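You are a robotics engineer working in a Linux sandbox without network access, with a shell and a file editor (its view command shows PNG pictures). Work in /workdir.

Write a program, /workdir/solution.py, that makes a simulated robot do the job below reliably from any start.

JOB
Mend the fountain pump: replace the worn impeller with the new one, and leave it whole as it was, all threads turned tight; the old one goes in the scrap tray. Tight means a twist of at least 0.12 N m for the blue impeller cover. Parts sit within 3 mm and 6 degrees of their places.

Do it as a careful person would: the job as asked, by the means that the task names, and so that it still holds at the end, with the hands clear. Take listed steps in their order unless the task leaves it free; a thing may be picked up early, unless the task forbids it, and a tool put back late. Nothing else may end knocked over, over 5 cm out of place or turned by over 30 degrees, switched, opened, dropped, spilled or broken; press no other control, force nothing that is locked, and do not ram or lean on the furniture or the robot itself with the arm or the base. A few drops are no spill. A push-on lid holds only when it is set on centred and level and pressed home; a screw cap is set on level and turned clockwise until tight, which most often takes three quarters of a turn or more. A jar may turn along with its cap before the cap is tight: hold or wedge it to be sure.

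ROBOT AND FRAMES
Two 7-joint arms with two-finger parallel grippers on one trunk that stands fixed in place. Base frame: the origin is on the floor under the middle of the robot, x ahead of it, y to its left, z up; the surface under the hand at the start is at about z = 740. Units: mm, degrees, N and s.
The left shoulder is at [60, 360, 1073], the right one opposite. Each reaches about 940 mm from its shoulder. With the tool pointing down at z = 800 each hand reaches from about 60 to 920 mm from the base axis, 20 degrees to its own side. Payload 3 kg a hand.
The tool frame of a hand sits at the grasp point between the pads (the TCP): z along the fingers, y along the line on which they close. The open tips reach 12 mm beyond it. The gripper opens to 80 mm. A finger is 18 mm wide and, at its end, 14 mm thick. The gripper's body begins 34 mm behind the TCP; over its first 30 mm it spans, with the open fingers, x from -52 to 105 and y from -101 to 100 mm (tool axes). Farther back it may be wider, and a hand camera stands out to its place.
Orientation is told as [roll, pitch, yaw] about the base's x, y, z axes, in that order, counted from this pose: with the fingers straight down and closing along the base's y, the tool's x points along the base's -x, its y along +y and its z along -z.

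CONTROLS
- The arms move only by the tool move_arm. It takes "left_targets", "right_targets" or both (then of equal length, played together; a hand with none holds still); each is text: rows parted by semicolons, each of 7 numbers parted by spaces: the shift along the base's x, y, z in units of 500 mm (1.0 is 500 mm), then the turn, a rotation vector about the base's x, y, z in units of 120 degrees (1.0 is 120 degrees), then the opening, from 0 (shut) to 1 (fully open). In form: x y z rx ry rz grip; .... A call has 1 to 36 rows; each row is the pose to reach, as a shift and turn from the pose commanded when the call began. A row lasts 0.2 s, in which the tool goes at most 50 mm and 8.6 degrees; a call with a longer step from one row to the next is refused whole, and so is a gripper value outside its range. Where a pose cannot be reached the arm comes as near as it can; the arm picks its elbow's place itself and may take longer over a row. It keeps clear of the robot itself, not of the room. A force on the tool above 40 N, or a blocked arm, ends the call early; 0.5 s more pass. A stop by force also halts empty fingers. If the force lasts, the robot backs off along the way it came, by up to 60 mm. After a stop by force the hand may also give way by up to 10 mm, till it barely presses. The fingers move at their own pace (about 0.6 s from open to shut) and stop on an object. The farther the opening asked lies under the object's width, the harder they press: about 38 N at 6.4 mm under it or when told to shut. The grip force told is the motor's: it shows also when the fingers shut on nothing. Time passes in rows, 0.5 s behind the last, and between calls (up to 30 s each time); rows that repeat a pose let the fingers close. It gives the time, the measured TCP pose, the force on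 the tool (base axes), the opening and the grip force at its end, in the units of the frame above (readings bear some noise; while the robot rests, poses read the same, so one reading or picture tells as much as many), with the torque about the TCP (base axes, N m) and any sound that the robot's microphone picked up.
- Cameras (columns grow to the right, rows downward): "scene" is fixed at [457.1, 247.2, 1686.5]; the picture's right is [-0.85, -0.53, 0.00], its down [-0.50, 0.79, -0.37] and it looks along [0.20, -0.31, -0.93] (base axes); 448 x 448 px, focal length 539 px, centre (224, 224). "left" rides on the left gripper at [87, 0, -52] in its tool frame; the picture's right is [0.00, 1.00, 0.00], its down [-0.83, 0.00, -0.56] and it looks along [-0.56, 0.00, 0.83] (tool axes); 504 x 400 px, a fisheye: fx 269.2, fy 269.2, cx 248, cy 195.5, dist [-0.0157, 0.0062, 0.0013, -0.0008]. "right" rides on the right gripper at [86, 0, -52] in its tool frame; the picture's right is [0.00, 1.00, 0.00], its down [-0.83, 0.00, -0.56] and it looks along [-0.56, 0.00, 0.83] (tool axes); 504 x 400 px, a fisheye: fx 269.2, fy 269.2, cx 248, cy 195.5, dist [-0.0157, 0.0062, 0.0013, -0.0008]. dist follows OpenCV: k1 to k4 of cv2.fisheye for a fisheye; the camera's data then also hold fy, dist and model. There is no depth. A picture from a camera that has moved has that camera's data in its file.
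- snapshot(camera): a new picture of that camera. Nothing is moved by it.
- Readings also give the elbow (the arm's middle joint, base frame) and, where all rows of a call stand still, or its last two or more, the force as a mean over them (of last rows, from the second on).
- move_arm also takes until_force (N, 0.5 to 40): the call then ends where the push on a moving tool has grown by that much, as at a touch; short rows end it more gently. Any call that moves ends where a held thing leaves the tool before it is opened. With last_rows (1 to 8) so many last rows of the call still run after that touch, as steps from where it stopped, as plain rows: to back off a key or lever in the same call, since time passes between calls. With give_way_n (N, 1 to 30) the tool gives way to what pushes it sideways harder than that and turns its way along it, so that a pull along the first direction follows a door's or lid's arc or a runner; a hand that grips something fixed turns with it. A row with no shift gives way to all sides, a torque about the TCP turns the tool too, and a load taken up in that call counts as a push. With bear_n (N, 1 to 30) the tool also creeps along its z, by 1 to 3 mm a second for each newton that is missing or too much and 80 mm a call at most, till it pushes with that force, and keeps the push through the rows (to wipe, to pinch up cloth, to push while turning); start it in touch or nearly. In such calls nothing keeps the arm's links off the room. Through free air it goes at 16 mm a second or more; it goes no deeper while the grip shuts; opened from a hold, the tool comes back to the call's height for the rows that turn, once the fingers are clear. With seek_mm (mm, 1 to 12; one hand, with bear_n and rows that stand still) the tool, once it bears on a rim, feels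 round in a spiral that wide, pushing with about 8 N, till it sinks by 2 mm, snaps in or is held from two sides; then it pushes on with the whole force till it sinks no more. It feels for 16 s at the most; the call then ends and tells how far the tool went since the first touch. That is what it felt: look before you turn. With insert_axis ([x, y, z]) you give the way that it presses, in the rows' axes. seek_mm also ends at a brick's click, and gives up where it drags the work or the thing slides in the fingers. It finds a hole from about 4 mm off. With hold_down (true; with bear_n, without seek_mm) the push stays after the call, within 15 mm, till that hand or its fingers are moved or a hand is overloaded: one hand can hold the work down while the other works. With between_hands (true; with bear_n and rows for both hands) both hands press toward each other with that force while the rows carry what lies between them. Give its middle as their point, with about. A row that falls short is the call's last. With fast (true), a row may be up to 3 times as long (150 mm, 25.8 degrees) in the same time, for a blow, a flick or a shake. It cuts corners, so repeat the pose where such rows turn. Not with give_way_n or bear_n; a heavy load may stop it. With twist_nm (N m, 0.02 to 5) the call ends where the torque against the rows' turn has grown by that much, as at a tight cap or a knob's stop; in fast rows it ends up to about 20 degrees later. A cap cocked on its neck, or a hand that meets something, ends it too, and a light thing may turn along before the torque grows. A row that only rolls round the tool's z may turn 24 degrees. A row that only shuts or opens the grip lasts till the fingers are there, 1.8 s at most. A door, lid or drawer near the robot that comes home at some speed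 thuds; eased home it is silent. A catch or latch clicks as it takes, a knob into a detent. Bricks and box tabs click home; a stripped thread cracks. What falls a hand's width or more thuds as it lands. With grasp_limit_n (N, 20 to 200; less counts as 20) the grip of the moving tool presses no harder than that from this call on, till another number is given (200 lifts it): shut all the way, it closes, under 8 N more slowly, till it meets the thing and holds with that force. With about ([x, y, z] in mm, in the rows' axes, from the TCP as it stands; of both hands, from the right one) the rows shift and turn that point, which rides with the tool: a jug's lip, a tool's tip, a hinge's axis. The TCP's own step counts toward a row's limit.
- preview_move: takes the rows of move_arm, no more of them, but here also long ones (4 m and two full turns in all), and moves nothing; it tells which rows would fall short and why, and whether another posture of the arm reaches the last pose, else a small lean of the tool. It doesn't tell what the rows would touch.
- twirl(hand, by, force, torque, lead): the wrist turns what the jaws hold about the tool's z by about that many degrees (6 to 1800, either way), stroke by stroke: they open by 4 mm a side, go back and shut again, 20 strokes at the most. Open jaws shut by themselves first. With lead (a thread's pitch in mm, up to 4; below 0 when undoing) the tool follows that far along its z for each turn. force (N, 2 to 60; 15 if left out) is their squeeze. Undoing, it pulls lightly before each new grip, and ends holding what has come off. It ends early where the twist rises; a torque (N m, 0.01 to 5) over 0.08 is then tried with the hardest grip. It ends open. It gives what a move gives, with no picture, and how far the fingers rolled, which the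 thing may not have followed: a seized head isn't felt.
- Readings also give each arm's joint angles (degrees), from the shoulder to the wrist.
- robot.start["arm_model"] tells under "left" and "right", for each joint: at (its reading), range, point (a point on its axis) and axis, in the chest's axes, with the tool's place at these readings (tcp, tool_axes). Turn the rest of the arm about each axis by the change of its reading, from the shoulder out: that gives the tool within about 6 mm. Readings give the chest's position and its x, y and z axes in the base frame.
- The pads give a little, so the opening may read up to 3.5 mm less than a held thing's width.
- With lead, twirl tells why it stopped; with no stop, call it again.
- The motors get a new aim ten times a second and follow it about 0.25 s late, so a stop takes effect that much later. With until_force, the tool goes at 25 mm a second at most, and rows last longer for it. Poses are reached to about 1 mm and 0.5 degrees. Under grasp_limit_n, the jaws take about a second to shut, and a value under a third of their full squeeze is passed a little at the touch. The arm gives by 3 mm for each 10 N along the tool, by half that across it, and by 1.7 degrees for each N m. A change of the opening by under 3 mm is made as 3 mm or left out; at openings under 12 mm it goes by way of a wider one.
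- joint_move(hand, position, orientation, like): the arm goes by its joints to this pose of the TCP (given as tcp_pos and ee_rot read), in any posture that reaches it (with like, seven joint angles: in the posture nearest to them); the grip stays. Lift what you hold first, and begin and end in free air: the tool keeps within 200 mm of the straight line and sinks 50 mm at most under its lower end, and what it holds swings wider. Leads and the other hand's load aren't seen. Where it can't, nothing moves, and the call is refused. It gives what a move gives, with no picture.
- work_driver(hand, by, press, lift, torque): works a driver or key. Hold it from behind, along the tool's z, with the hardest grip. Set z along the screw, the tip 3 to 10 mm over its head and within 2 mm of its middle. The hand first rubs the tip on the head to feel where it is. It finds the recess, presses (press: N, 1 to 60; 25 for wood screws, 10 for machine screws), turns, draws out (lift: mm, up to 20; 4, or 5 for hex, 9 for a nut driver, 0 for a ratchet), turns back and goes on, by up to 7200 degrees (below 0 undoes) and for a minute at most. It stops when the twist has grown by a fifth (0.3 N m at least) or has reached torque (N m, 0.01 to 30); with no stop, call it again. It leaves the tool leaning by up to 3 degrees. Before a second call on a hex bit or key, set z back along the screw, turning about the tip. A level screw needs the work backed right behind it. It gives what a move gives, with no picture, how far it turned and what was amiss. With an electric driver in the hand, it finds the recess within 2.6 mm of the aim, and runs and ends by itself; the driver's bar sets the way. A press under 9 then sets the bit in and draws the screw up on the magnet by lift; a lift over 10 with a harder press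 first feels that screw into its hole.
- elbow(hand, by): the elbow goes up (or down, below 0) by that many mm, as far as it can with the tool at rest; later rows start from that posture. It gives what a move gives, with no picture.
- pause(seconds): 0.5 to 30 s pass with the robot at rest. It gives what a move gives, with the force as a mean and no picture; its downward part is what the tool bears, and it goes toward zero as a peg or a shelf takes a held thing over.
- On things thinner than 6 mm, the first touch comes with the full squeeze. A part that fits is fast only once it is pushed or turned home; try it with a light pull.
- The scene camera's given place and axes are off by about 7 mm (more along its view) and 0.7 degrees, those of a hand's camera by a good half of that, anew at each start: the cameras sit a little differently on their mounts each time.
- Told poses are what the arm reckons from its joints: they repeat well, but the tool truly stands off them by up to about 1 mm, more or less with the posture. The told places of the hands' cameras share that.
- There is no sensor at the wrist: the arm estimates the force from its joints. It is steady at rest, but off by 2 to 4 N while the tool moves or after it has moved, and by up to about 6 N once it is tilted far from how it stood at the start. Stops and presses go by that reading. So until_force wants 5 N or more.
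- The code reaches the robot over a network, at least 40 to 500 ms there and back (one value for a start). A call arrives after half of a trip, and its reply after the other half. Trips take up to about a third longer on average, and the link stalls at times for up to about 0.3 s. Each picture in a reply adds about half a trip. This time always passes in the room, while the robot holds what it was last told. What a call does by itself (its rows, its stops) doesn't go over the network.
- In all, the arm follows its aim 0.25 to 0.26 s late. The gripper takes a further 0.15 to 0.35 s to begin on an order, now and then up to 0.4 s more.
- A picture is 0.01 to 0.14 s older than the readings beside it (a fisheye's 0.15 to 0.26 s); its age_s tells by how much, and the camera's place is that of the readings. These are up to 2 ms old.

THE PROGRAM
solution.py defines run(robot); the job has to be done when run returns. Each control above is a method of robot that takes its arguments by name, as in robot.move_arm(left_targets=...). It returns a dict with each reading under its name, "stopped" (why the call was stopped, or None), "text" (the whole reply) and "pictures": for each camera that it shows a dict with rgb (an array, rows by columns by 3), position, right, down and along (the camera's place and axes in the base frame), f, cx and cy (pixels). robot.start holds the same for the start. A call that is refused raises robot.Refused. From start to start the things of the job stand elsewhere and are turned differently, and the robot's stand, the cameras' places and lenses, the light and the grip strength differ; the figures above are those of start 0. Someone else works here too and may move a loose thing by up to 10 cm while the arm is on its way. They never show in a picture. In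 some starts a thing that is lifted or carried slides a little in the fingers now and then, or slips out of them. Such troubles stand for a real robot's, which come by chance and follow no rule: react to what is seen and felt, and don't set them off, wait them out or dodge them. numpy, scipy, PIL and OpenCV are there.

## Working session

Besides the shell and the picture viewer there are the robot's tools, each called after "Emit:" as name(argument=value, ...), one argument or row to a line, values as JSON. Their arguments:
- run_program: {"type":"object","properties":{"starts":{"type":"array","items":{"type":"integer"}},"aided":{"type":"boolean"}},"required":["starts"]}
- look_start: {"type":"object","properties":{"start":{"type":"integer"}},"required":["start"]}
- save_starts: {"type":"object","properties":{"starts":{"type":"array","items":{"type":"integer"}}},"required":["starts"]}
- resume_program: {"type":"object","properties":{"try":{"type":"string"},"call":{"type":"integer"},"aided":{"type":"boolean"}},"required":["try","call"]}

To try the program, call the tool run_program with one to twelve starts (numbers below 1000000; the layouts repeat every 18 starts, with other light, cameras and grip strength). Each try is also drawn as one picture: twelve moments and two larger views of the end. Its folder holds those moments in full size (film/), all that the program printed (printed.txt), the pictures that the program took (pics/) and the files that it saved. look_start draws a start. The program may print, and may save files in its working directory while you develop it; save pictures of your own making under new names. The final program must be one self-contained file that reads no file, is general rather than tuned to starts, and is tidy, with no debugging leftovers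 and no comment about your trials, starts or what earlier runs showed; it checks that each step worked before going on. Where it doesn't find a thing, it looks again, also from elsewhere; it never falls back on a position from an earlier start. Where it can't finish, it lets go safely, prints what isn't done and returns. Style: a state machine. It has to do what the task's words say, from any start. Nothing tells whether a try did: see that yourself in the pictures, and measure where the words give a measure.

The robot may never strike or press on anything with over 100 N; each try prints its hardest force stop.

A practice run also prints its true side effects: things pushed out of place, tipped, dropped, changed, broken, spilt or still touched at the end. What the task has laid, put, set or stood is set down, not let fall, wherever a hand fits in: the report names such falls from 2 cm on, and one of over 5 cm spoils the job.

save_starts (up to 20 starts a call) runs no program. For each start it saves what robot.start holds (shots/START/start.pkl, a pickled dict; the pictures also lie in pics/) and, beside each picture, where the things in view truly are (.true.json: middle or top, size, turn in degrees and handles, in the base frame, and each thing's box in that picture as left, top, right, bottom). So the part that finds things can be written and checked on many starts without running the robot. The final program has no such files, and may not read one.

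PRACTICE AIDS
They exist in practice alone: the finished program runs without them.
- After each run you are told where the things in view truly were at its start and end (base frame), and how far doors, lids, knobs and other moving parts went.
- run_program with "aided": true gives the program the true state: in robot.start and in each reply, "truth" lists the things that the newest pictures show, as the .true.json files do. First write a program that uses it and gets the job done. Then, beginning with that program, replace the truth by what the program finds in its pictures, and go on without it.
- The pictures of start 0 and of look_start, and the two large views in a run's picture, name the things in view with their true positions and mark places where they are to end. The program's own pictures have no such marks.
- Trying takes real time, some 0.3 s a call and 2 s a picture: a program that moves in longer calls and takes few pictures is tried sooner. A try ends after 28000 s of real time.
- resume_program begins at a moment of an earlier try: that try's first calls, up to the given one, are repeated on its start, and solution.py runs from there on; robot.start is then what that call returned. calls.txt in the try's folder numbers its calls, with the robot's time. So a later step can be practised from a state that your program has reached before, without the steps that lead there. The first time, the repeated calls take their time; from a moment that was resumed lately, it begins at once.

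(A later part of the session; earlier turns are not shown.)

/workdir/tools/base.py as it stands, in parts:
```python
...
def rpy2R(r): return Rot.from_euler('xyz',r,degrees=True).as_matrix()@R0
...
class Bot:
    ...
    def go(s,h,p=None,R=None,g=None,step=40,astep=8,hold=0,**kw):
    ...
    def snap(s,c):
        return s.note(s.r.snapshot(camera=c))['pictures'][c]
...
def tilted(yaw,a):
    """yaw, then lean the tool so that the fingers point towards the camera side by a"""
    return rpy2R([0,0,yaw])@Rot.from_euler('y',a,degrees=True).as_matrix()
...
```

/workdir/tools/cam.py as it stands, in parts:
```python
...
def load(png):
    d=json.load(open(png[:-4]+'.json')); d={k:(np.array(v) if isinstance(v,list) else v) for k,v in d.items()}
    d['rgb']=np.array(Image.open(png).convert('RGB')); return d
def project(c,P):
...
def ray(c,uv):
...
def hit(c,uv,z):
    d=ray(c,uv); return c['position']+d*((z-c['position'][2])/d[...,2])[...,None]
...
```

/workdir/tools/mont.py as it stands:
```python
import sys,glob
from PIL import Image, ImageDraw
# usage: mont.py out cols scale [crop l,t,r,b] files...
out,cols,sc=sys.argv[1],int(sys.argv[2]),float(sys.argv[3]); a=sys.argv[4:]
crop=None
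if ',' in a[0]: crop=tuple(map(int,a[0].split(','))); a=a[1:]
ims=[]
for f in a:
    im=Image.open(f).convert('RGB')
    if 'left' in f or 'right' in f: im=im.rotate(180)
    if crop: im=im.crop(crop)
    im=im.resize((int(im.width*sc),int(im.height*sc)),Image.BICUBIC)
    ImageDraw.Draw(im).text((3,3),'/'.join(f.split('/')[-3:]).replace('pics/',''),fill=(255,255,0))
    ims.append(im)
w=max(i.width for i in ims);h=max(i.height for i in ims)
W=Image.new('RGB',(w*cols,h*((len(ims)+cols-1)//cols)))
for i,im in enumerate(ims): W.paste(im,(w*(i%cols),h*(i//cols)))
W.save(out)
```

```bash
cd /workdir; python3 -c "
import pickle,numpy as np
st=pickle.load(open('shots/0/start.pkl','rb'))
m=st['arm_model']; print(m.keys())
for h in ('left',):
    for k,v in m[h].items():
        if isinstance(v,list) and isinstance(v[0],dict):
            for j in v: print(j)
        else: print(k,v)
print(list(st.keys()))
print({k:v for k,v in st['pictures']['left'].items() if k!='rgb'})
for s in range(18):
    st=pickle.load(open(f'shots/{s}/start.pkl','rb')); c=st['pictures']['left']; d=st['pictures']['right']
    print(s,st['chest position'],round(c['f'],1),c['cx'],c['cy'],round(d['f'],1),d['cx'],d['cy'],c['rgb'].shape,c.get('model'))
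"; grep -n "T \[" runs/012_start0/printed.txt | cut -c1-175 | tail -32
```

```text
dict_keys(['left', 'right'])
at [0.53, -11.64, 3.53, 132.78, 0.87, 58.74, 3.64]
range [[-164.0, 164.0], [-99.0, 99.0], [-164.0, 164.0], [6.0, 174.0], [-164.0, 164.0], [-33.0, 179.0], [-209.0, 119.0]]
point [[60.0, 360.0, 0.0], [60.0, 360.0, 0.0], [-3.7, 360.6, 309.5], [76.9, 354.8, 326.1], [447.4, 330.5, 198.0], [447.4, 330.5, 198.0], [535.4, 325.0, 91.2]]
axis [[0.0, 0.0, -1.0], [0.0093, 1.0, 0.0], [0.2017, -0.0019, -0.9794], [0.0695, 0.9975, 0.0124], [-0.8541, 0.0531, 0.5174], [0.0617, 0.9981, -0.0006], [-0.0017, 0.0007, 1.0]]
slides [False, False, False, False, False, False, False]
tcp [535.5, 325.0, -8.8]
tool_axes [[-1.0, -0.0018, -0.0017], [-0.0018, 1.0, -0.0007], [0.0017, -0.0007, -1.0]]
['stopped', 'text', 't', 'left_tcp_pos', 'left_ee_rot', 'left_contact_force', 'left_torque', 'left_grip_width', 'left_grip_force', 'left_joint angles', 'left_elbow', 'right_tcp_pos', 'right_ee_rot', 'right_contact_force', 'right_torque', 'right_grip_width', 'right_grip_force', 'right_joint angles', 'right_elbow', 'chest position', 'chest axes', 'pictures', 'arm_model']
{'position': array([ 448.7,  325. , 1115.6]), 'right': array([-3.e-03,  1.e+00, -8.e-04]), 'down': array([0.8254, 0.0029, 0.5646]), 'along': array([ 0.5646,  0.0011, -0.8254]), 'f': 269.2, 'cx': 248.0, 'cy': 195.5, 'fy': 269.2, 'dist': array([-0.0157,  0.0062,  0.0013, -0.0008]), 'model': 'fisheye', 'age_s': 0.239}
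0 [0.0, -0.1, 1073.0] 269.2 248.0 195.5 269.2 248.0 195.5 (400, 504, 3) fisheye
1 [0.0, -0.1, 1072.9] 269.2 248.0 195.5 269.2 248.0 195.5 (400, 504, 3) fisheye
2 [-0.1, 0.2, 1073.1] 269.2 248.0 195.5 269.2 248.0 195.5 (400, 504, 3) fisheye
3 [-0.0, 0.0, 1073.1] 269.2 248.0 195.5 269.2 248.0 195.5 (400, 504, 3) fisheye
4 [-0.1, 0.1, 1073.0] 269.2 248.0 195.5 269.2 248.0 195.5 (400, 504, 3) fisheye
5 [0.1, -0.0, 1073.2] 269.2 248.0 195.5 269.2 248.0 195.5 (400, 504, 3) fisheye
6 [0.1, 0.1, 1072.9] 269.2 248.0 195.5 269.2 248.0 195.5 (400, 504, 3) fisheye
7 [-0.2, -0.0, 1072.9] 269.2 248.0 195.5 269.2 248.0 195.5 (400, 504, 3) fisheye
8 [-0.1, 0.1, 1073.0] 269.2 248.0 195.5 269.2 248.0 195.5 (400, 504, 3) fisheye
9 [0.0, 0.0, 1072.9] 269.2 248.0 195.5 269.2 248.0 195.5 (400, 504, 3) fisheye
10 [0.1, -0.2, 1073.0] 269.2 248.0 195.5 269.2 248.0 195.5 (400, 504, 3) fisheye
11 [0.1, 0.1, 1073.0] 269.2 248.0 195.5 269.2 248.0 195.5 (400, 504, 3) fisheye
12 [-0.1, -0.0, 1072.9] 269.2 248.0 195.5 269.2 248.0 195.5 (400, 504, 3) fisheye
13 [-0.1, 0.1, 1073.1] 269.2 248.0 195.5 269.2 248.0 195.5 (400, 504, 3) fisheye
14 [0.1, 0.0, 1072.9] 269.2 248.0 195.5 269.2 248.0 195.5 (400, 504, 3) fisheye
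15 [-0.0, 0.2, 1073.0] 269.2 248.0 195.5 269.2 248.0 195.5 (400, 504, 3) fisheye
16 [0.2, -0.1, 1073.1] 269.2 248.0 195.5 269.2 248.0 195.5 (400, 504, 3) fisheye
17 [-0.1, 0.0, 1073.1] 269.2 248.0 195.5 269.2 248.0 195.5 (400, 504, 3) fisheye
100:43 left t 349.6 p [478.6, 39.1, 814.6] rot [0.2, 0.1, -130.8] F [2.9, 1.3, 0.1] T [-0.1, -0.03, 0.21] w 46.6 gf 37.5 stop None
102:44 left t 350.6 p [478.8, 39.3, 814.6] rot [0.3, 0.1, -132.4] F [2.7, 0.8, -0.1] T [-0.11, 0.05, 0.17] w 46.6 gf 37.8 stop None
104:45 left t 351.5 p [478.7, 39.3, 814.6] rot [0.1, 0.1, -134.5] F [2.4, 0.8, 0.0] T [-0.18, -0.03, 0.24] w 46.6 gf 37.7 stop None
108:1 left t 357.5 p [478.7, 39.0, 814.6] rot [0.0, 0.0, -46.8] F [0.8, 0.0, -0.6] T [0.03, 0.07, 0.3] w 46.7 gf 38.4 stop None
110:2 left t 358.5 p [478.7, 39.0, 814.6] rot [0.0, 0.0, -48.6] F [0.7, -0.2, -0.7] T [0.09, 0.06, 0.38] w 46.7 gf 37.9 stop None
112:3 left t 359.4 p [479.0, 39.2, 814.6] rot [0.0, 0.0, -49.6] F [2.1, -0.6, -0.5] T [0.19, -0.05, 0.96] w 46.7 gf 37.9 stop None
116:4 left t 360.5 p [479.1, 39.5, 814.6] rot [0.0, 0.0, -51.3] F [2.6, 0.7, 0.3] T [0.22, 0.13, 0.82] w 46.7 gf 38.1 stop None
118:5 left t 361.5 p [478.9, 39.9, 814.5] rot [0.0, 0.0, -53.4] F [2.3, 0.6, -0.4] T [0.18, 0.14, 0.85] w 46.9 gf 37.6 stop None
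120:6 left t 362.4 p [478.9, 39.6, 814.5] rot [0.0, 0.1, -55.8] F [2.1, 2.7, 0.6] T [0.21, 0.01, 0.77] w 47.0 gf 37.6 stop None
124:7 left t 363.5 p [478.8, 39.7, 814.6] rot [0.1, 0.1, -57.9] F [2.8, 2.0, -0.6] T [0.24, 0.02, 0.7] w 47.2 gf 38.1 stop None
126:8 left t 364.5 p [478.7, 39.9, 814.6] rot [0.1, 0.1, -59.9] F [2.7, 2.0, -1.2] T [0.26, 0.12, 0.66] w 47.4 gf 38.0 stop None
128:9 left t 365.5 p [479.3, 39.3, 814.5] rot [0.1, 0.1, -62.2] F [0.3, 0.7, -0.7] T [0.25, -0.08, 0.48] w 47.2 gf 38.4 stop None
132:10 left t 366.6 p [479.1, 39.5, 814.5] rot [0.1, 0.1, -64.3] F [2.3, 1.1, 0.0] T [0.16, -0.08, 0.41] w 47.0 gf 38.2 stop None
134:11 left t 367.5 p [478.9, 39.6, 814.5] rot [0.2, 0.1, -66.7] F [2.5, 1.5, -0.6] T [0.19, -0.08, 0.3] w 46.9 gf 38.5 stop None
136:12 left t 368.5 p [479.0, 39.5, 814.5] rot [-0.1, 0.1, -68.8] F [0.4, 0.2, -0.8] T [-0.03, -0.04, 0.2] w 46.7 gf 37.8 stop None
140:13 left t 369.6 p [479.0, 39.8, 814.5] rot [0.0, 0.1, -70.0] F [1.5, 0.9, -1.0] T [-0.03, -0.04, 0.48] w 46.7 gf 38.2 stop None
142:14 left t 370.5 p [479.1, 40.0, 814.5] rot [0.0, 0.1, -71.6] F [2.3, 1.8, -0.5] T [-0.1, -0.06, 0.81] w 46.7 gf 37.6 stop None
144:15 left t 371.5 p [479.5, 40.0, 814.5] rot [0.0, 0.2, -73.0] F [2.6, 0.8, -0.1] T [-0.12, -0.04, 0.92] w 46.7 gf 38.4 stop None
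148:16 left t 372.6 p [479.6, 40.0, 814.5] rot [0.0, 0.3, -75.7] F [-0.1, 2.2, 1.1] T [0.06, -0.24, 0.65] w 46.9 gf 37.4 stop None
150:17 left t 373.5 p [479.6, 40.2, 814.4] rot [0.1, 0.1, -77.6] F [2.1, 1.0, -0.1] T [0.12, -0.26, 0.64] w 47.0 gf 37.9 stop None
152:18 left t 374.5 p [479.4, 40.1, 814.5] rot [0.2, 0.1, -79.9] F [2.8, 0.6, -1.0] T [0.28, -0.24, 0.66] w 47.2 gf 38.0 stop None
156:19 left t 375.6 p [479.5, 39.4, 814.6] rot [0.1, 0.1, -81.9] F [1.7, 1.3, -1.1] T [0.22, -0.04, 0.43] w 47.2 gf 37.6 stop None
158:20 left t 376.6 p [479.5, 39.2, 814.6] rot [0.2, 0.1, -84.2] F [2.0, 1.3, -0.9] T [0.2, -0.1, 0.4] w 47.2 gf 38.5 stop None
160:21 left t 377.6 p [479.3, 39.3, 814.6] rot [0.0, -0.1, -86.3] F [3.1, 0.0, -1.2] T [0.18, -0.18, 0.45] w 47.2 gf 38.2 stop None
164:22 left t 378.6 p [479.2, 39.1, 814.6] rot [0.2, 0.0, -88.3] F [2.3, 1.3, -0.2] T [0.09, 0.08, 0.33] w 47.0 gf 37.9 stop None
166:23 left t 379.6 p [479.1, 39.2, 814.6] rot [0.2, -0.1, -90.9] F [1.9, -0.6, -1.4] T [0.19, -0.05, 0.14] w 46.7 gf 38.0 stop None
168:24 left t 380.6 p [479.0, 38.6, 814.6] rot [0.2, 0.0, -92.3] F [1.9, -0.3, -1.5] T [0.22, -0.13, 0.34] w 46.6 gf 37.5 stop None
172:25 left t 381.7 p [479.2, 39.1, 814.6] rot [0.1, 0.0, -93.7] F [1.4, -1.0, -1.8] T [0.2, -0.04, 0.71] w 46.6 gf 38.6 stop None
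174:26 left t 382.6 p [479.5, 39.6, 814.6] rot [0.1, 0.0, -95.3] F [2.7, -0.6, -1.7] T [0.24, -0.08, 0.93] w 46.7 gf 37.9 stop None
176:27 left t 383.6 p [479.7, 39.9, 814.6] rot [0.1, 0.0, -97.3] F [3.3, 0.5, -0.9] T [0.33, 0.01, 0.79] w 46.7 gf 38.3 stop None
180:28 left t 384.7 p [479.7, 39.8, 814.6] rot [0.2, 0.0, -99.5] F [4.2, 0.1, -1.6] T [0.19, 0.03, 0.8] w 47.0 gf 38.3 stop None
182:29 left t 385.6 p [479.6, 39.3, 814.7] rot [0.2, 0.0, -101.8] F [4.3, -0.4, -1.6] T [0.22, 0.13, 0.64] w 47.2 gf 38.2 stop None
```

```bash
cd /workdir; cat > tools/colstat.py <<'EOF'
import sys; sys.path.insert(0,'tools')
from cam import *
import json
np.set_printoptions(precision=2,suppress=True,linewidth=200)
for s in range(18):
    T={}
    for c in ['scene','left','right']:
        for t in json.load(open(f'shots/{s}/pics/000_{c}.true.json'))['things']:
            if 'centre' in t: T[t['name']]=t
    for h in ['left','right'][s%2:s%2+1]:
        c=load(f'shots/{s}/pics/000_{h}.png'); im=c['rgb'].astype(float)
        uu,vv=np.meshgrid(np.arange(504),np.arange(400)); P=hit(c,np.stack([uu,vv],-1),740)
        m=(P[...,0]>400)&(P[...,0]<780)&(abs(P[...,1])<500)&(vv<250)&(np.hypot(uu-248,vv-195)<250)
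        w=np.median(im[m],0)
        L=np.log(cv2.GaussianBlur(im,(0,0),1)+1)-np.log(w+1)
        u=L[...,0]-L[...,1]; v=L[...,2]-L[...,1]
        def at(p):
            x,y=project(c,np.array(p,float)).round().astype(int); 
            if not(0<=x<504 and 0<=y<400): return None
            return np.array([np.exp(L[y,x,1]),u[y,x],v[y,x]])
        g=np.median(im[378:392,200:300].reshape(-1,3),0); g=np.log(g+1)-np.log(w+1)
        mad=lambda a:1.48*np.median(abs(a-np.median(a)))
        print(s,h[0],w,'sd',np.array([mad(L[...,1][m]),mad(u[m]),mad(v[m])]),'hand',np.array([np.exp(g[1]),g[0]-g[1],g[2]-g[1]]),'cage',at(T['grey strainer cage']['centre'][:2]+[840]),'body',at(T['fountain pump']['centre'][:2]+[770]),'tray',at(T['scrap tray']['centre'][:2]+[744]))
EOF
python3 tools/colstat.py; python3 tools/mont.py view/m1.png 2 3 130,20,380,260 runs/010_start0/pics/*_left.png; ls runs/010_start0/pics/*_left.png | wc -l; python3 tools/mont.py view/m1.png 3 2 130,20,380,260 $(ls runs/010_start0/pics/*_left.png | sed -n '2p;4p;6p;13p;15p;16p')
```

```text
0 l [106.  92.  75.] sd [0.11 0.01 0.01] hand [ 1.59 -0.12  0.19] cage [ 1.04 -0.16  0.22] body [ 0.47 -0.14  0.23] tray [0.42 0.76 0.11]
1 r [117. 101.  81.] sd [0.12 0.01 0.01] hand [ 0.88 -0.02  0.02] cage [ 1.07 -0.16  0.21] body [ 0.28 -0.08  0.17] tray [0.5  0.65 0.11]
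2 l [153. 127. 103.] sd [0.12 0.01 0.01] hand [ 0.94 -0.02  0.02] cage [ 0.92 -0.15  0.21] body [ 0.58 -0.16  0.23] tray [0.38 0.82 0.06]
3 r [90. 85. 76.] sd [0.14 0.01 0.01] hand [ 1.26 -0.1   0.16] cage [ 0.98 -0.16  0.21] body [ 0.31 -0.14  0.22] tray [0.43 0.75 0.11]
4 l [122. 106.  86.] sd [0.12 0.01 0.01] hand [ 0.98 -0.02  0.01] cage [ 0.98 -0.15  0.22] body [ 0.38 -0.21  0.26] tray [0.42 0.78 0.08]
5 r [112.  96.  78.] sd [0.13 0.01 0.01] hand [ 0.91 -0.02  0.  ] cage [ 1.01 -0.16  0.22] body [ 0.31 -0.11  0.17] tray [0.49 0.68 0.12]
6 l [110.  96.  81.] sd [0.11 0.01 0.01] hand [ 1.54 -0.12  0.17] cage [ 0.97 -0.16  0.22] body [ 0.36 -0.14  0.21] tray [0.36 0.83 0.09]
7 r [147. 126.  98.] sd [0.12 0.01 0.01] hand [ 0.9  -0.02  0.02] cage [ 0.97 -0.14  0.21] body [ 0.28 -0.03  0.14] tray [0.44 0.77 0.09]
8 l [138. 117.  97.] sd [0.12 0.01 0.01] hand [ 0.96 -0.01  0.02] cage [ 0.9  -0.14  0.22] body [ 0.58 -0.12  0.19] tray [0.39 0.79 0.11]
9 r [100.  86.  69.] sd [0.12 0.01 0.01] hand [ 0.93 -0.02  0.03] cage [ 1.11 -0.15  0.22] body [ 0.3  -0.12  0.22] tray [0.47 0.74 0.11]
10 l [113.  97.  79.] sd [0.11 0.01 0.02] hand [ 1.51 -0.12  0.19] cage [ 1.01 -0.14  0.23] body [ 0.55 -0.13  0.22] tray [0.36 0.83 0.09]
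11 r [132. 112.  86.] sd [0.13 0.01 0.01] hand [ 1.3  -0.12  0.18] cage [ 1.06 -0.12  0.19] body [ 0.38 -0.11  0.16] tray [0.43 0.8  0.08]
12 l [99. 86. 71.] sd [0.11 0.01 0.01] hand [ 0.98 -0.05  0.04] cage [ 0.96 -0.17  0.22] body [ 0.41 -0.13  0.2 ] tray [0.38 0.81 0.08]
13 r [104.  84.  66.] sd [0.13 0.01 0.01] hand [ 0.89 -0.    0.01] cage [ 1.05 -0.15  0.22] body [ 0.44 -0.12  0.19] tray [0.47 0.72 0.11]
14 l [156. 129. 101.] sd [0.11 0.01 0.01] hand [ 1.32 -0.12  0.17] cage [ 0.92 -0.16  0.22] body [ 0.38 -0.13  0.18] tray [0.41 0.77 0.09]
15 r [100.  87.  70.] sd [0.1  0.01 0.01] hand [ 0.85 -0.01  0.01] cage [ 0.3  -0.06  0.09] body [ 0.37 -0.11  0.2 ] tray [0.42 0.79 0.07]
16 l [130. 107.  78.] sd [0.12 0.01 0.01] hand [ 0.95 -0.02  0.02] cage [ 1.01 -0.15  0.22] body [ 0.61 -0.13  0.21] tray [0.41 0.78 0.11]
17 r [99. 84. 67.] sd [0.13 0.01 0.01] hand [ 1.22 -0.09  0.16] cage [ 1.01 -0.15  0.22] body [ 0.3  -0.09  0.19] tray [0.45 0.79 0.12]
15
```

View /workdir/view/m1.png

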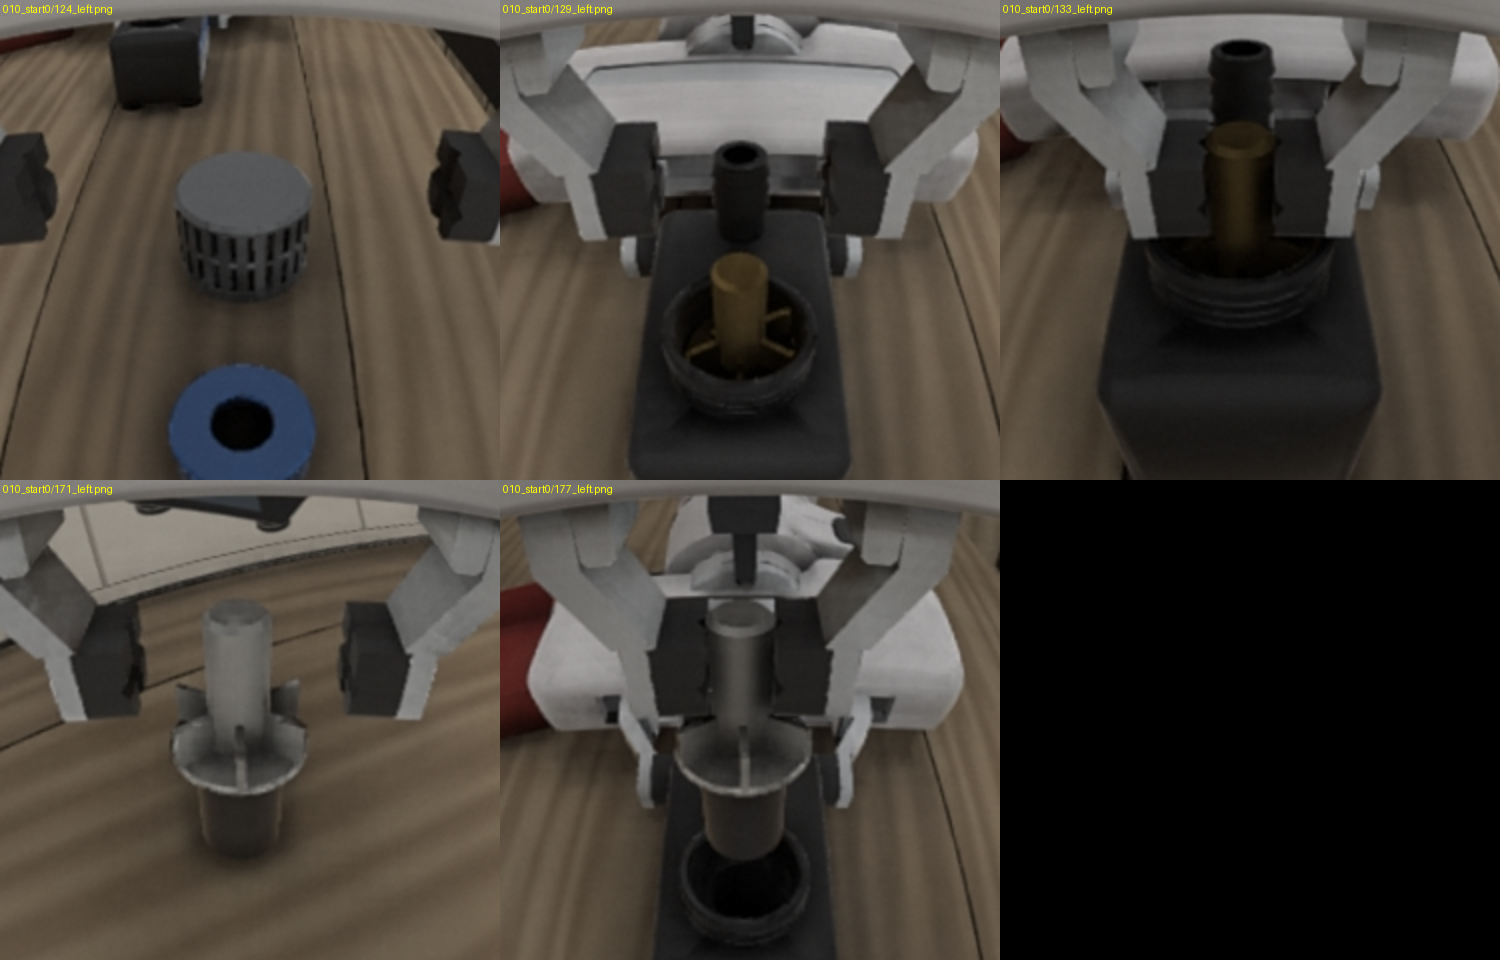

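```bash
cd /workdir; cat > tools/chroma.py <<'EOF'
import sys; sys.path.insert(0,'tools')
from cam import *
out=[]
for f in sys.argv[1:]:
    c=load(f); im=c['rgb'].astype(np.float32)
    uu,vv=np.meshgrid(np.arange(504),np.arange(400)); P=hit(c,np.stack([uu,vv],-1),740)
    L=np.log(cv2.GaussianBlur(im,(0,0),0.8)+1)
    u=L[...,0]-L[...,1]; v=L[...,2]-L[...,1]
    m=(P[...,0]>330)&(P[...,0]<880)&(abs(P[...,1])<500)&(vv<250)&(np.hypot(uu-248,vv-195)<250)
    H,xe,ye=np.histogram2d(u[m],v[m],bins=60,range=[[-.1,.5],[-.55,.05]]); H=cv2.GaussianBlur(H,(0,0),1.2); i,j=np.unravel_index(H.argmax(),H.shape)
    m&=np.hypot(u-xe[i],v-ye[j])<.04
    u-=np.median(u[m]); v-=np.median(v[m]); g=L[...,1]-np.median(L[...,1][m])
    n=(-.15*u+.22*v)/(.15**2+.22**2); o=(.22*u+.15*v)/(.15**2+.22**2)
    vis=np.clip(np.stack([128+n*110,128+n*110,128+n*110],-1),0,255).astype(np.uint8)
    vo=np.clip(np.stack([128+o*200]*3,-1),0,255).astype(np.uint8)
    out.append(np.vstack([c['rgb'][::-1,::-1],vis[::-1,::-1],vo[::-1,::-1]]))
Image.fromarray(np.hstack(out)).save('view/m1.png')
EOF
python3 tools/chroma.py runs/011_start0/pics/211_left.png runs/010_start0/pics/171_left.png shots/15/pics/000_left.png
```

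```text
(no output)
```

View /workdir/view/m1.png

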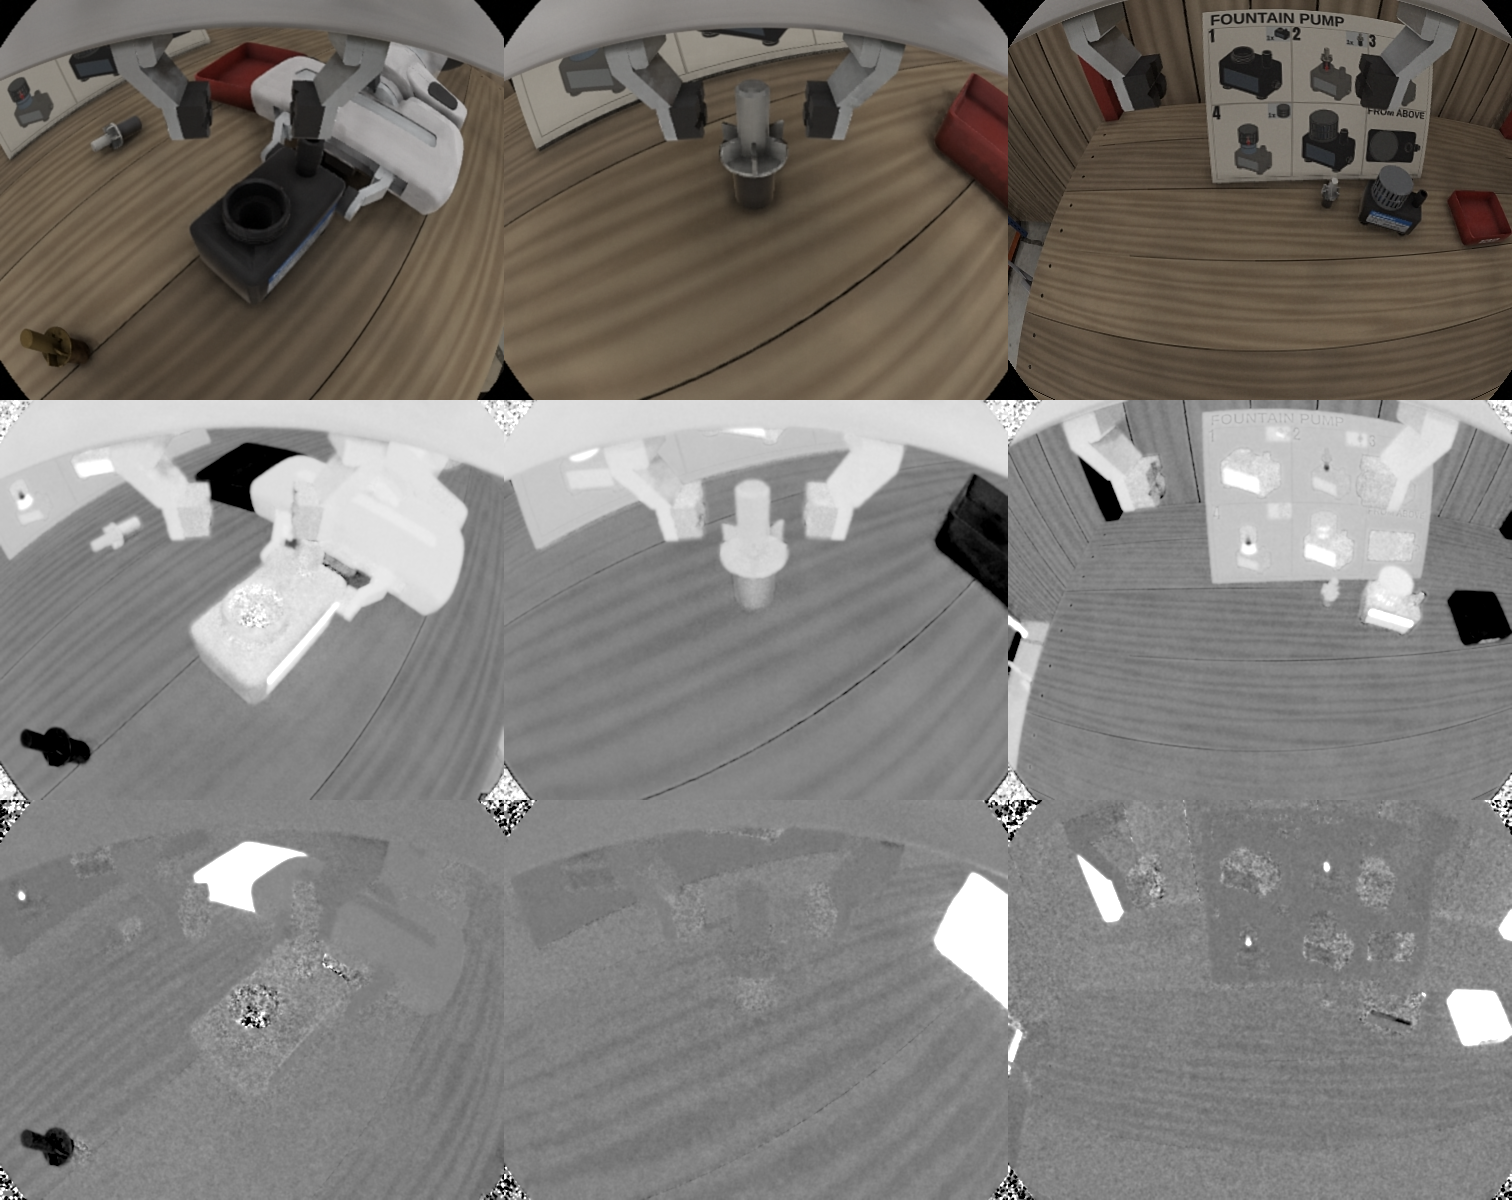

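```bash
cd /workdir; cat tools/base.py > solution.py; cat >> solution.py <<'EOF'
def run(robot):
    b=Bot(robot); log=[]
    import pickle
    for h,y in (('left',250),('right',-250)):
        b.go(h,[450,y,900],tilted(0,45),hold=2)
        for g in (1,.6,.25,0):
            b.go(h,g=g,hold=4); c=b.snap(h); log.append((h,dict(b.last),c))
        b.go(h,[450,y*1.5,1000],tilted(0,0),g=1)
    pickle.dump([(h,{k:v for k,v in r.items() if k.startswith(h)},c) for h,r,c in log],open('fingers.pkl','wb'))
EOF
```

```text
(no output)
```

Emit:
run_program(
  starts=[0,1,2,3,4,5,6,7],
  aided=true,
)

```text
start 0: the program ran to its end; ended at 24 s after 20 calls; force stops 0; side effects: none; picture: runs/017_start0/film.png
truly, at the start (base frame, mm): fountain pump middle [624.0, 87.0, 784.0], turned -93.0 degrees; new impeller middle [717.0, 59.0, 773.0], turned -88.0 degrees; blue impeller cover middle [625.0, 109.0, 810.0], turned -93.0 degrees; grey strainer cage middle [625.0, 109.0, 819.0], turned -93.0 degrees; scrap tray top [655.0, -156.0, 744.0], turned -77.0 degrees; scrap tray middle [655.0, -156.0, 757.0], turned -77.0 degrees; leaflet middle [938.0, -19.0, 873.0], turned -91.0 degrees
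truly, at the end (base frame, mm): fountain pump middle [624.0, 87.0, 784.0], turned -93.0 degrees; new impeller middle [717.0, 59.0, 773.0], turned -88.0 degrees; blue impeller cover middle [625.0, 109.0, 810.0], turned -93.0 degrees; grey strainer cage middle [625.0, 109.0, 819.0], turned -93.0 degrees; scrap tray top [655.0, -156.0, 744.0], turned -77.0 degrees; scrap tray middle [655.0, -156.0, 757.0], turned -77.0 degrees

start 1: the program ran to its end; ended at 27 s after 20 calls; force stops 0; side effects: none; picture: runs/017_start1/film.png
truly, at the start (base frame, mm): fountain pump middle [689.0, 45.0, 784.0], turned -109.0 degrees; new impeller middle [799.0, 18.0, 773.0], turned 10.0 degrees; blue impeller cover middle [696.0, 66.0, 810.0], turned -109.0 degrees; grey strainer cage middle [696.0, 66.0, 819.0], turned -109.0 degrees; scrap tray top [760.0, -235.0, 744.0], turned -90.0 degrees; scrap tray middle [760.0, -235.0, 757.0], turned -90.0 degrees
truly, at the end (base frame, mm): fountain pump middle [689.0, 45.0, 784.0], turned -109.0 degrees; new impeller middle [799.0, 18.0, 773.0], turned 10.0 degrees; blue impeller cover middle [696.0, 66.0, 810.0], turned -109.0 degrees; grey strainer cage middle [696.0, 66.0, 819.0], turned -109.0 degrees; scrap tray top [760.0, -235.0, 744.0], turned -90.0 degrees; scrap tray middle [760.0, -235.0, 757.0], turned -90.0 degrees

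start 2: the program ran to its end; ended at 23 s after 20 calls; force stops 0; side effects: none; picture: runs/017_start2/film.png
truly, at the start (base frame, mm): fountain pump middle [715.0, 73.0, 784.0], turned -55.0 degrees; new impeller middle [723.0, 339.0, 773.0], turned -6.0 degrees; blue impeller cover middle [702.0, 91.0, 810.0], turned -55.0 degrees; grey strainer cage middle [702.0, 91.0, 819.0], turned -55.0 degrees; scrap tray top [720.0, -93.0, 744.0], turned -175.0 degrees; scrap tray middle [720.0, -93.0, 757.0], turned -175.0 degrees
truly, at the end (base frame, mm): fountain pump middle [715.0, 73.0, 784.0], turned -55.0 degrees; new impeller middle [723.0, 339.0, 773.0], turned -6.0 degrees; blue impeller cover middle [702.0, 91.0, 810.0], turned -55.0 degrees; grey strainer cage middle [702.0, 91.0, 819.0], turned -55.0 degrees; scrap tray top [720.0, -93.0, 744.0], turned -175.0 degrees

start 3: the program ran to its end; ended at 28 s after 20 calls; force stops 0; side effects: none; picture: runs/017_start3/film.png
truly, at the start (base frame, mm): fountain pump middle [686.0, -125.0, 784.0], turned -112.0 degrees; new impeller middle [724.0, 10.0, 773.0], turned -26.0 degrees; blue impeller cover middle [694.0, -104.0, 810.0], turned -112.0 degrees; grey strainer cage middle [694.0, -104.0, 819.0], turned -112.0 degrees; scrap tray top [710.0, -335.0, 744.0], turned -90.0 degrees; scrap tray middle [710.0, -335.0, 757.0], turned -90.0 degrees
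truly, at the end (base frame, mm): fountain pump middle [686.0, -125.0, 784.0], turned -112.0 degrees; new impeller middle [724.0, 10.0, 773.0], turned -26.0 degrees; blue impeller cover middle [694.0, -104.0, 810.0], turned -112.0 degrees; grey strainer cage middle [694.0, -104.0, 819.0], turned -112.0 degrees; scrap tray top [710.0, -335.0, 744.0], turned -90.0 degrees; scrap tray middle [710.0, -335.0, 757.0], turned -90.0 degrees

start 4: the program ran to its end; ended at 25 s after 20 calls; force stops 0; side effects: none; picture: runs/017_start4/film.png
truly, at the start (base frame, mm): fountain pump middle [731.0, 115.0, 784.0], turned -114.0 degrees; new impeller middle [870.0, 254.0, 773.0], turned -125.0 degrees; blue impeller cover middle [740.0, 136.0, 810.0], turned -114.0 degrees; grey strainer cage middle [740.0, 136.0, 819.0], turned -114.0 degrees; scrap tray top [710.0, -135.0, 744.0], turned -90.0 degrees; scrap tray middle [710.0, -135.0, 757.0], turned -90.0 degrees; leaflet middle [930.0, -15.0, 873.0], turned -85.0 degrees
truly, at the end (base frame, mm): fountain pump middle [731.0, 115.0, 784.0], turned -114.0 degrees; new impeller middle [870.0, 254.0, 773.0], turned -125.0 degrees; blue impeller cover middle [740.0, 136.0, 810.0], turned -114.0 degrees; grey strainer cage middle [740.0, 136.0, 819.0], turned -114.0 degrees; scrap tray top [710.0, -135.0, 744.0], turned -90.0 degrees; scrap tray middle [710.0, -135.0, 757.0], turned -90.0 degrees

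start 5: the program ran to its end; ended at 26 s after 20 calls; force stops 0; side effects: none; picture: runs/017_start5/film.png
truly, at the start (base frame, mm): fountain pump middle [762.0, -37.0, 784.0], turned -56.0 degrees; new impeller middle [667.0, 20.0, 773.0], turned -24.0 degrees; grey strainer cage middle [750.0, -19.0, 819.0], turned -56.0 degrees; scrap tray top [760.0, -235.0, 744.0], turned -90.0 degrees; scrap tray middle [760.0, -235.0, 757.0], turned -90.0 degrees
truly, at the end (base frame, mm): fountain pump middle [762.0, -37.0, 784.0], turned -56.0 degrees; new impeller middle [667.0, 20.0, 773.0], turned -24.0 degrees; blue impeller cover middle [750.0, -19.0, 810.0], turned -56.0 degrees; grey strainer cage middle [750.0, -19.0, 819.0], turned -56.0 degrees; scrap tray top [760.0, -235.0, 744.0], turned -90.0 degrees; scrap tray middle [760.0, -235.0, 757.0], turned -90.0 degrees

start 6: the program ran to its end; ended at 31 s after 20 calls; force stops 0; side effects: none; picture: runs/017_start6/film.png
truly, at the start (base frame, mm): fountain pump middle [663.0, 135.0, 784.0], turned -139.0 degrees; new impeller middle [761.0, 177.0, 773.0], turned 80.0 degrees; blue impeller cover middle [680.0, 149.0, 810.0], turned -139.0 degrees; grey strainer cage middle [680.0, 149.0, 819.0], turned -139.0 degrees; scrap tray top [710.0, -235.0, 744.0], turned -90.0 degrees; scrap tray middle [710.0, -235.0, 757.0], turned -90.0 degrees; leaflet middle [939.0, -24.0, 873.0], turned -90.0 degrees
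truly, at the end (base frame, mm): fountain pump middle [663.0, 135.0, 784.0], turned -139.0 degrees; new impeller middle [761.0, 177.0, 773.0], turned 80.0 degrees; blue impeller cover middle [680.0, 149.0, 810.0], turned -139.0 degrees; grey strainer cage middle [680.0, 149.0, 819.0], turned -139.0 degrees; scrap tray top [710.0, -235.0, 744.0], turned -90.0 degrees; scrap tray middle [710.0, -235.0, 757.0], turned -90.0 degrees

start 7: the program ran to its end; ended at 30 s after 20 calls; force stops 0; side effects: none; picture: runs/017_start7/film.png
truly, at the start (base frame, mm): fountain pump middle [720.0, -85.0, 784.0], turned -32.0 degrees; new impeller middle [727.0, 59.0, 773.0], turned 85.0 degrees; blue impeller cover middle [701.0, -73.0, 810.0], turned -32.0 degrees; grey strainer cage middle [701.0, -73.0, 819.0], turned -32.0 degrees; scrap tray top [760.0, -335.0, 744.0], turned -90.0 degrees; scrap tray middle [760.0, -335.0, 757.0], turned -90.0 degrees
truly, at the end (base frame, mm): fountain pump middle [720.0, -85.0, 784.0], turned -32.0 degrees; new impeller middle [727.0, 59.0, 773.0], turned 85.0 degrees; blue impeller cover middle [701.0, -73.0, 810.0], turned -32.0 degrees; grey strainer cage middle [701.0, -73.0, 819.0], turned -32.0 degrees; scrap tray top [760.0, -335.0, 744.0], turned -90.0 degrees; scrap tray middle [760.0, -335.0, 757.0], turned -90.0 degrees
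```

```bash
cd /workdir; ls runs/017_start0 runs/017_start0/pics | tr '\n' ' '; python3 - <<'EOF'
import pickle,numpy as np,cv2
from PIL import Image,ImageDraw
L=pickle.load(open('runs/017_start2/fingers.pkl','rb'))
print([(h,r[h+'_grip_width']) for h,r,c in L])
ims=[]
for k in (0,1,3):
    im=Image.fromarray(L[k][2]['rgb']).rotate(180).crop((30,10,290,160)).resize((1560,900),Image.BICUBIC)
    im=Image.eval(im,lambda v:min(255,int(v*1.4)))
    ims.append(im.resize((780,450)) if k else im)
W=Image.new('RGB',(1560,1350)); W.paste(ims[0],(0,0)); W.paste(ims[1],(0,900)); W.paste(ims[2],(780,900)); W.save('view/m1.png')
EOF
```

```text
runs/017_start0: calls.txt film film.png fingers.pkl pics printed.txt solution.py  runs/017_start0/pics: 000_left.json 000_left.png 000_right.json 000_right.png 000_scene.json 000_scene.png 003_left.json 003_left.png 006_left.json 006_left.png 008_left.json 008_left.png 010_left.json 010_left.png 015_right.json 015_right.png 018_right.json 018_right.png 020_right.json 020_right.png 022_right.json 022_right.png [('left', 80.0), ('left', 48.0), ('left', 20.0), ('left', 0.0), ('right', 80.0), ('right', 48.0), ('right', 20.0), ('right', 0.0)]
```

View /workdir/view/m1.png

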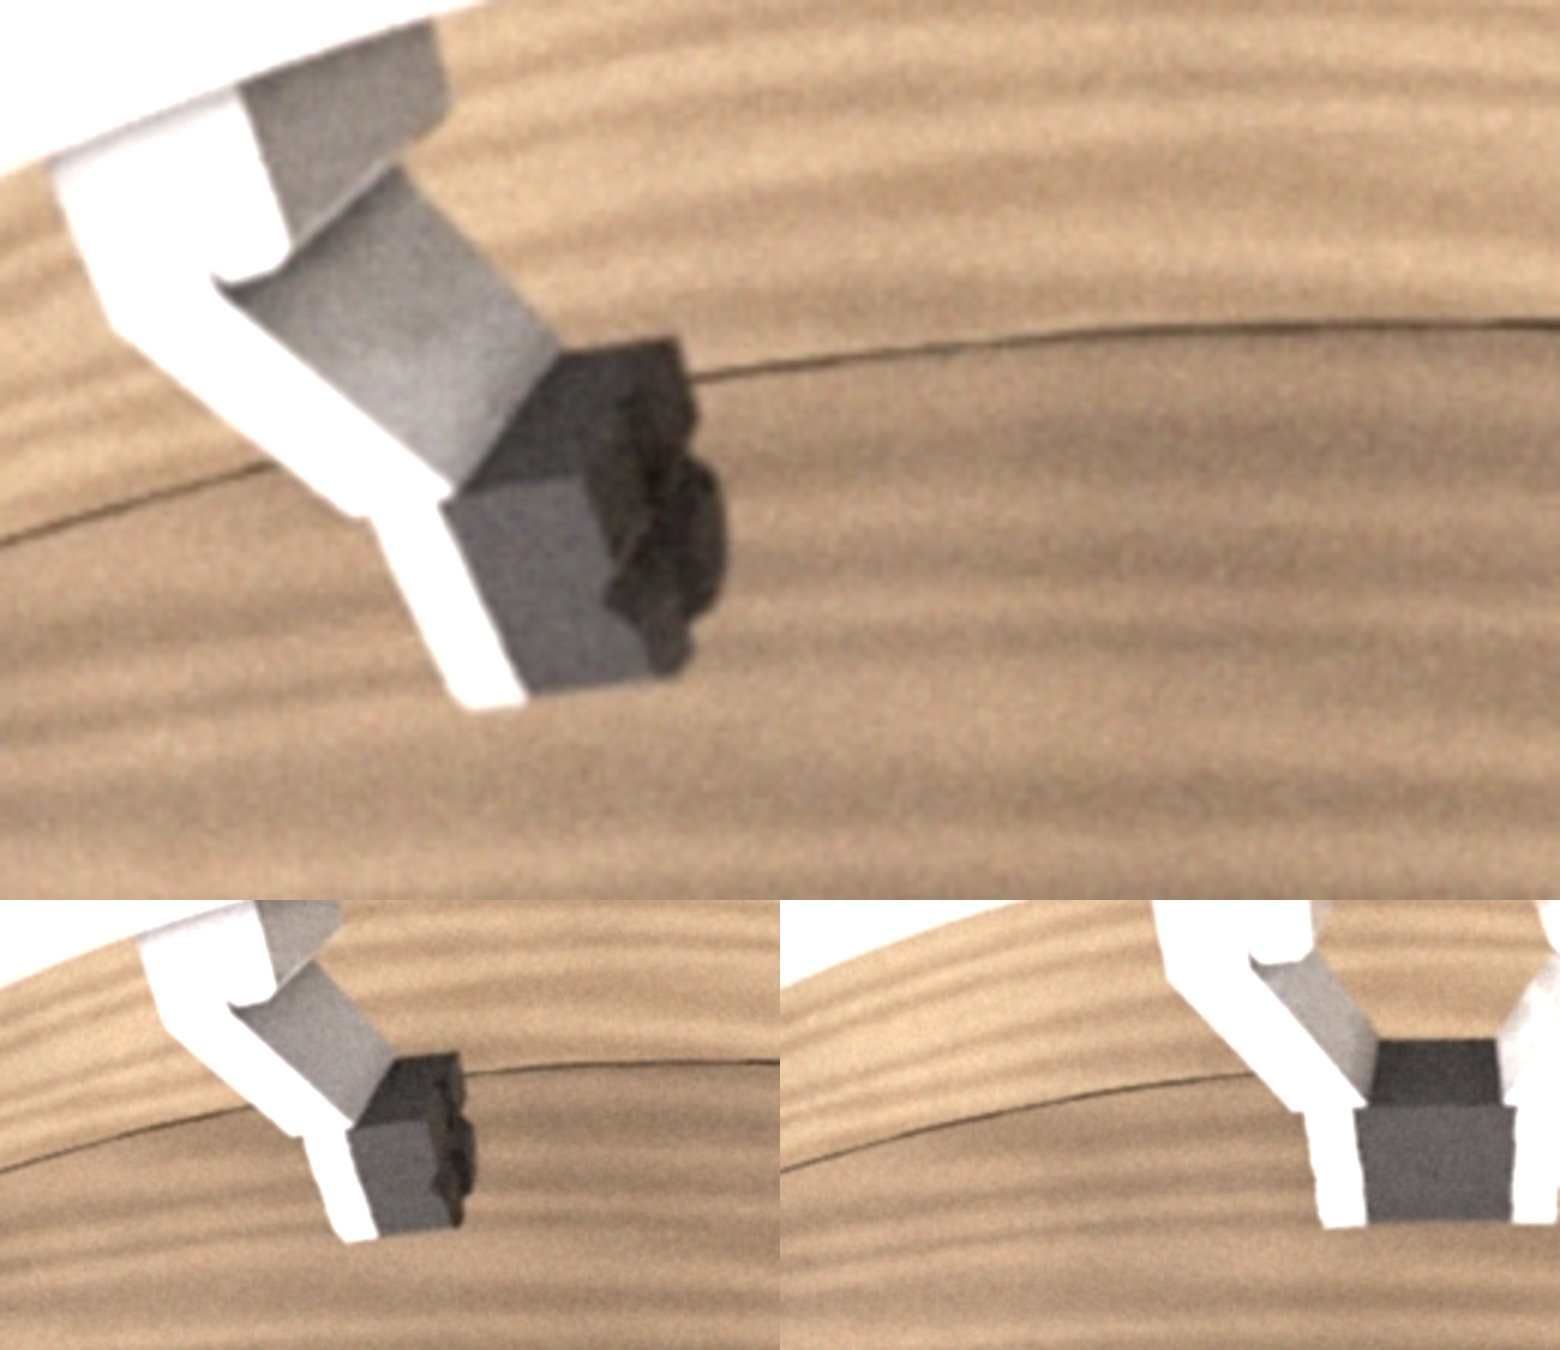

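```bash
mkdir -p /workdir/src; cd /workdir; cat > tools/fingerfit.py <<'EOF'
import sys; sys.path.insert(0,'tools')
import pickle, numpy as np, cv2, glob
from cam import project
from base import rpy2R
from scipy.spatial.transform import Rotation as Rot
from scipy.optimize import least_squares
from scipy.ndimage import map_coordinates
from scipy.sparse import lil_matrix
np.set_printoptions(precision=2,suppress=True,linewidth=200)
def nmap(rgb):
    L=np.log(cv2.GaussianBlur(rgb.astype(np.float32),(0,0),0.7)+1)
    u=L[...,0]-L[...,1]; v=L[...,2]-L[...,1]
    u-=np.median(u[120:240,120:380]); v-=np.median(v[120:240,120:380])
    return (-.15*u+.22*v)/(.15**2+.22**2)
def sdf(n):
    m=(cv2.resize(n,None,fx=2,fy=2,interpolation=cv2.INTER_LINEAR)>.35).astype(np.uint8)
    m=cv2.morphologyEx(m,cv2.MORPH_CLOSE,np.ones((5,5),np.uint8))
    a=cv2.distanceTransform(1-m,cv2.DIST_L2,5); b=cv2.distanceTransform(m,cv2.DIST_L2,5)
    return cv2.GaussianBlur(np.where(m>0,.5-b,a-.5).astype(np.float32),(0,0),1)/2
cams=[]
for s in range(8):
    L=pickle.load(open(f'runs/017_start{s}/fingers.pkl','rb'))
    for k in (0,4):
        V=[]
        for h,r,c in L[k:k+4]:
            R=rpy2R(r[h+'_ee_rot']); p=np.array(r[h+'_tcp_pos'])
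            t=dict(c); t['position']=R.T@(c['position']-p)
            for a in('right','down','along'): t[a]=R.T@c[a]
            t['D']=sdf(nmap(c['rgb'])); t['w']=r[h+'_grip_width']; V.append(t)
        cams.append(V)
pickle.dump(cams,open('view/fcams.pkl','wb'))
from cam import ray
c=cams[4][0]
for name,(x,y),X in [('rootTop',(50,160),9),('rootKnee',(115,328),9),('linkEnd',(350,515),9),('tipTop',(372,515),9),('tipBot',(465,710),9),('padBot',(660,680),9),('padTopNear',(585,478),9),('linkInNear',(455,490),9),('linkUpNear',(220,285),9),('padTopFar',(678,338),-9),('linkInFar',(558,352),-9),('linkUpFar',(402,165),-9),('rootFar',(452,115),-9),('rootFarTop',(435,22),-9)]:
    uv=np.array([503-(30+x/6-.5),399-(10+y/6-.5)]); d=ray(c,uv); P=c['position']+d*(X-c['position'][0])/d[0]; print(name,P-[0,40,0])
print(np.array([V[0]['position'] for V in cams]).T)
EOF
python3 tools/fingerfit.py
```

```text
rootTop [  9.    32.32 -37.78]
rootKnee [  9.    32.56 -25.84]
linkEnd [ 9.   20.94 -8.93]
tipTop [ 9.   19.33 -8.62]
tipBot [ 9.   18.8   7.72]
padBot [9.   3.55 6.97]
padTopNear [ 9.    3.89 -8.67]
linkInNear [ 9.   12.77 -9.3 ]
linkUpNear [  9.    23.52 -26.41]
padTopFar [-9.    4.08 -8.62]
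linkInFar [-9.   13.12 -9.06]
linkUpFar [ -9.    20.45 -25.39]
rootFar [ -9.    15.77 -27.96]
rootFarTop [ -9.    15.19 -34.59]
[[ 86.41  86.24  85.83  86.36  86.34  86.62  86.34  86.64  86.41  86.22  86.38  86.21  86.44  86.    86.46  86.12]
 [  0.01  -0.53   0.13   0.25  -0.13  -0.27  -0.06   0.24  -0.01   0.26   0.02   0.45  -0.21   0.22   0.26   0.36]
 [-51.62 -51.81 -50.99 -51.61 -52.12 -51.55 -51.83 -51.75 -51.76 -51.89 -51.81 -52.   -51.85 -50.97 -51.77 -51.9 ]]
```

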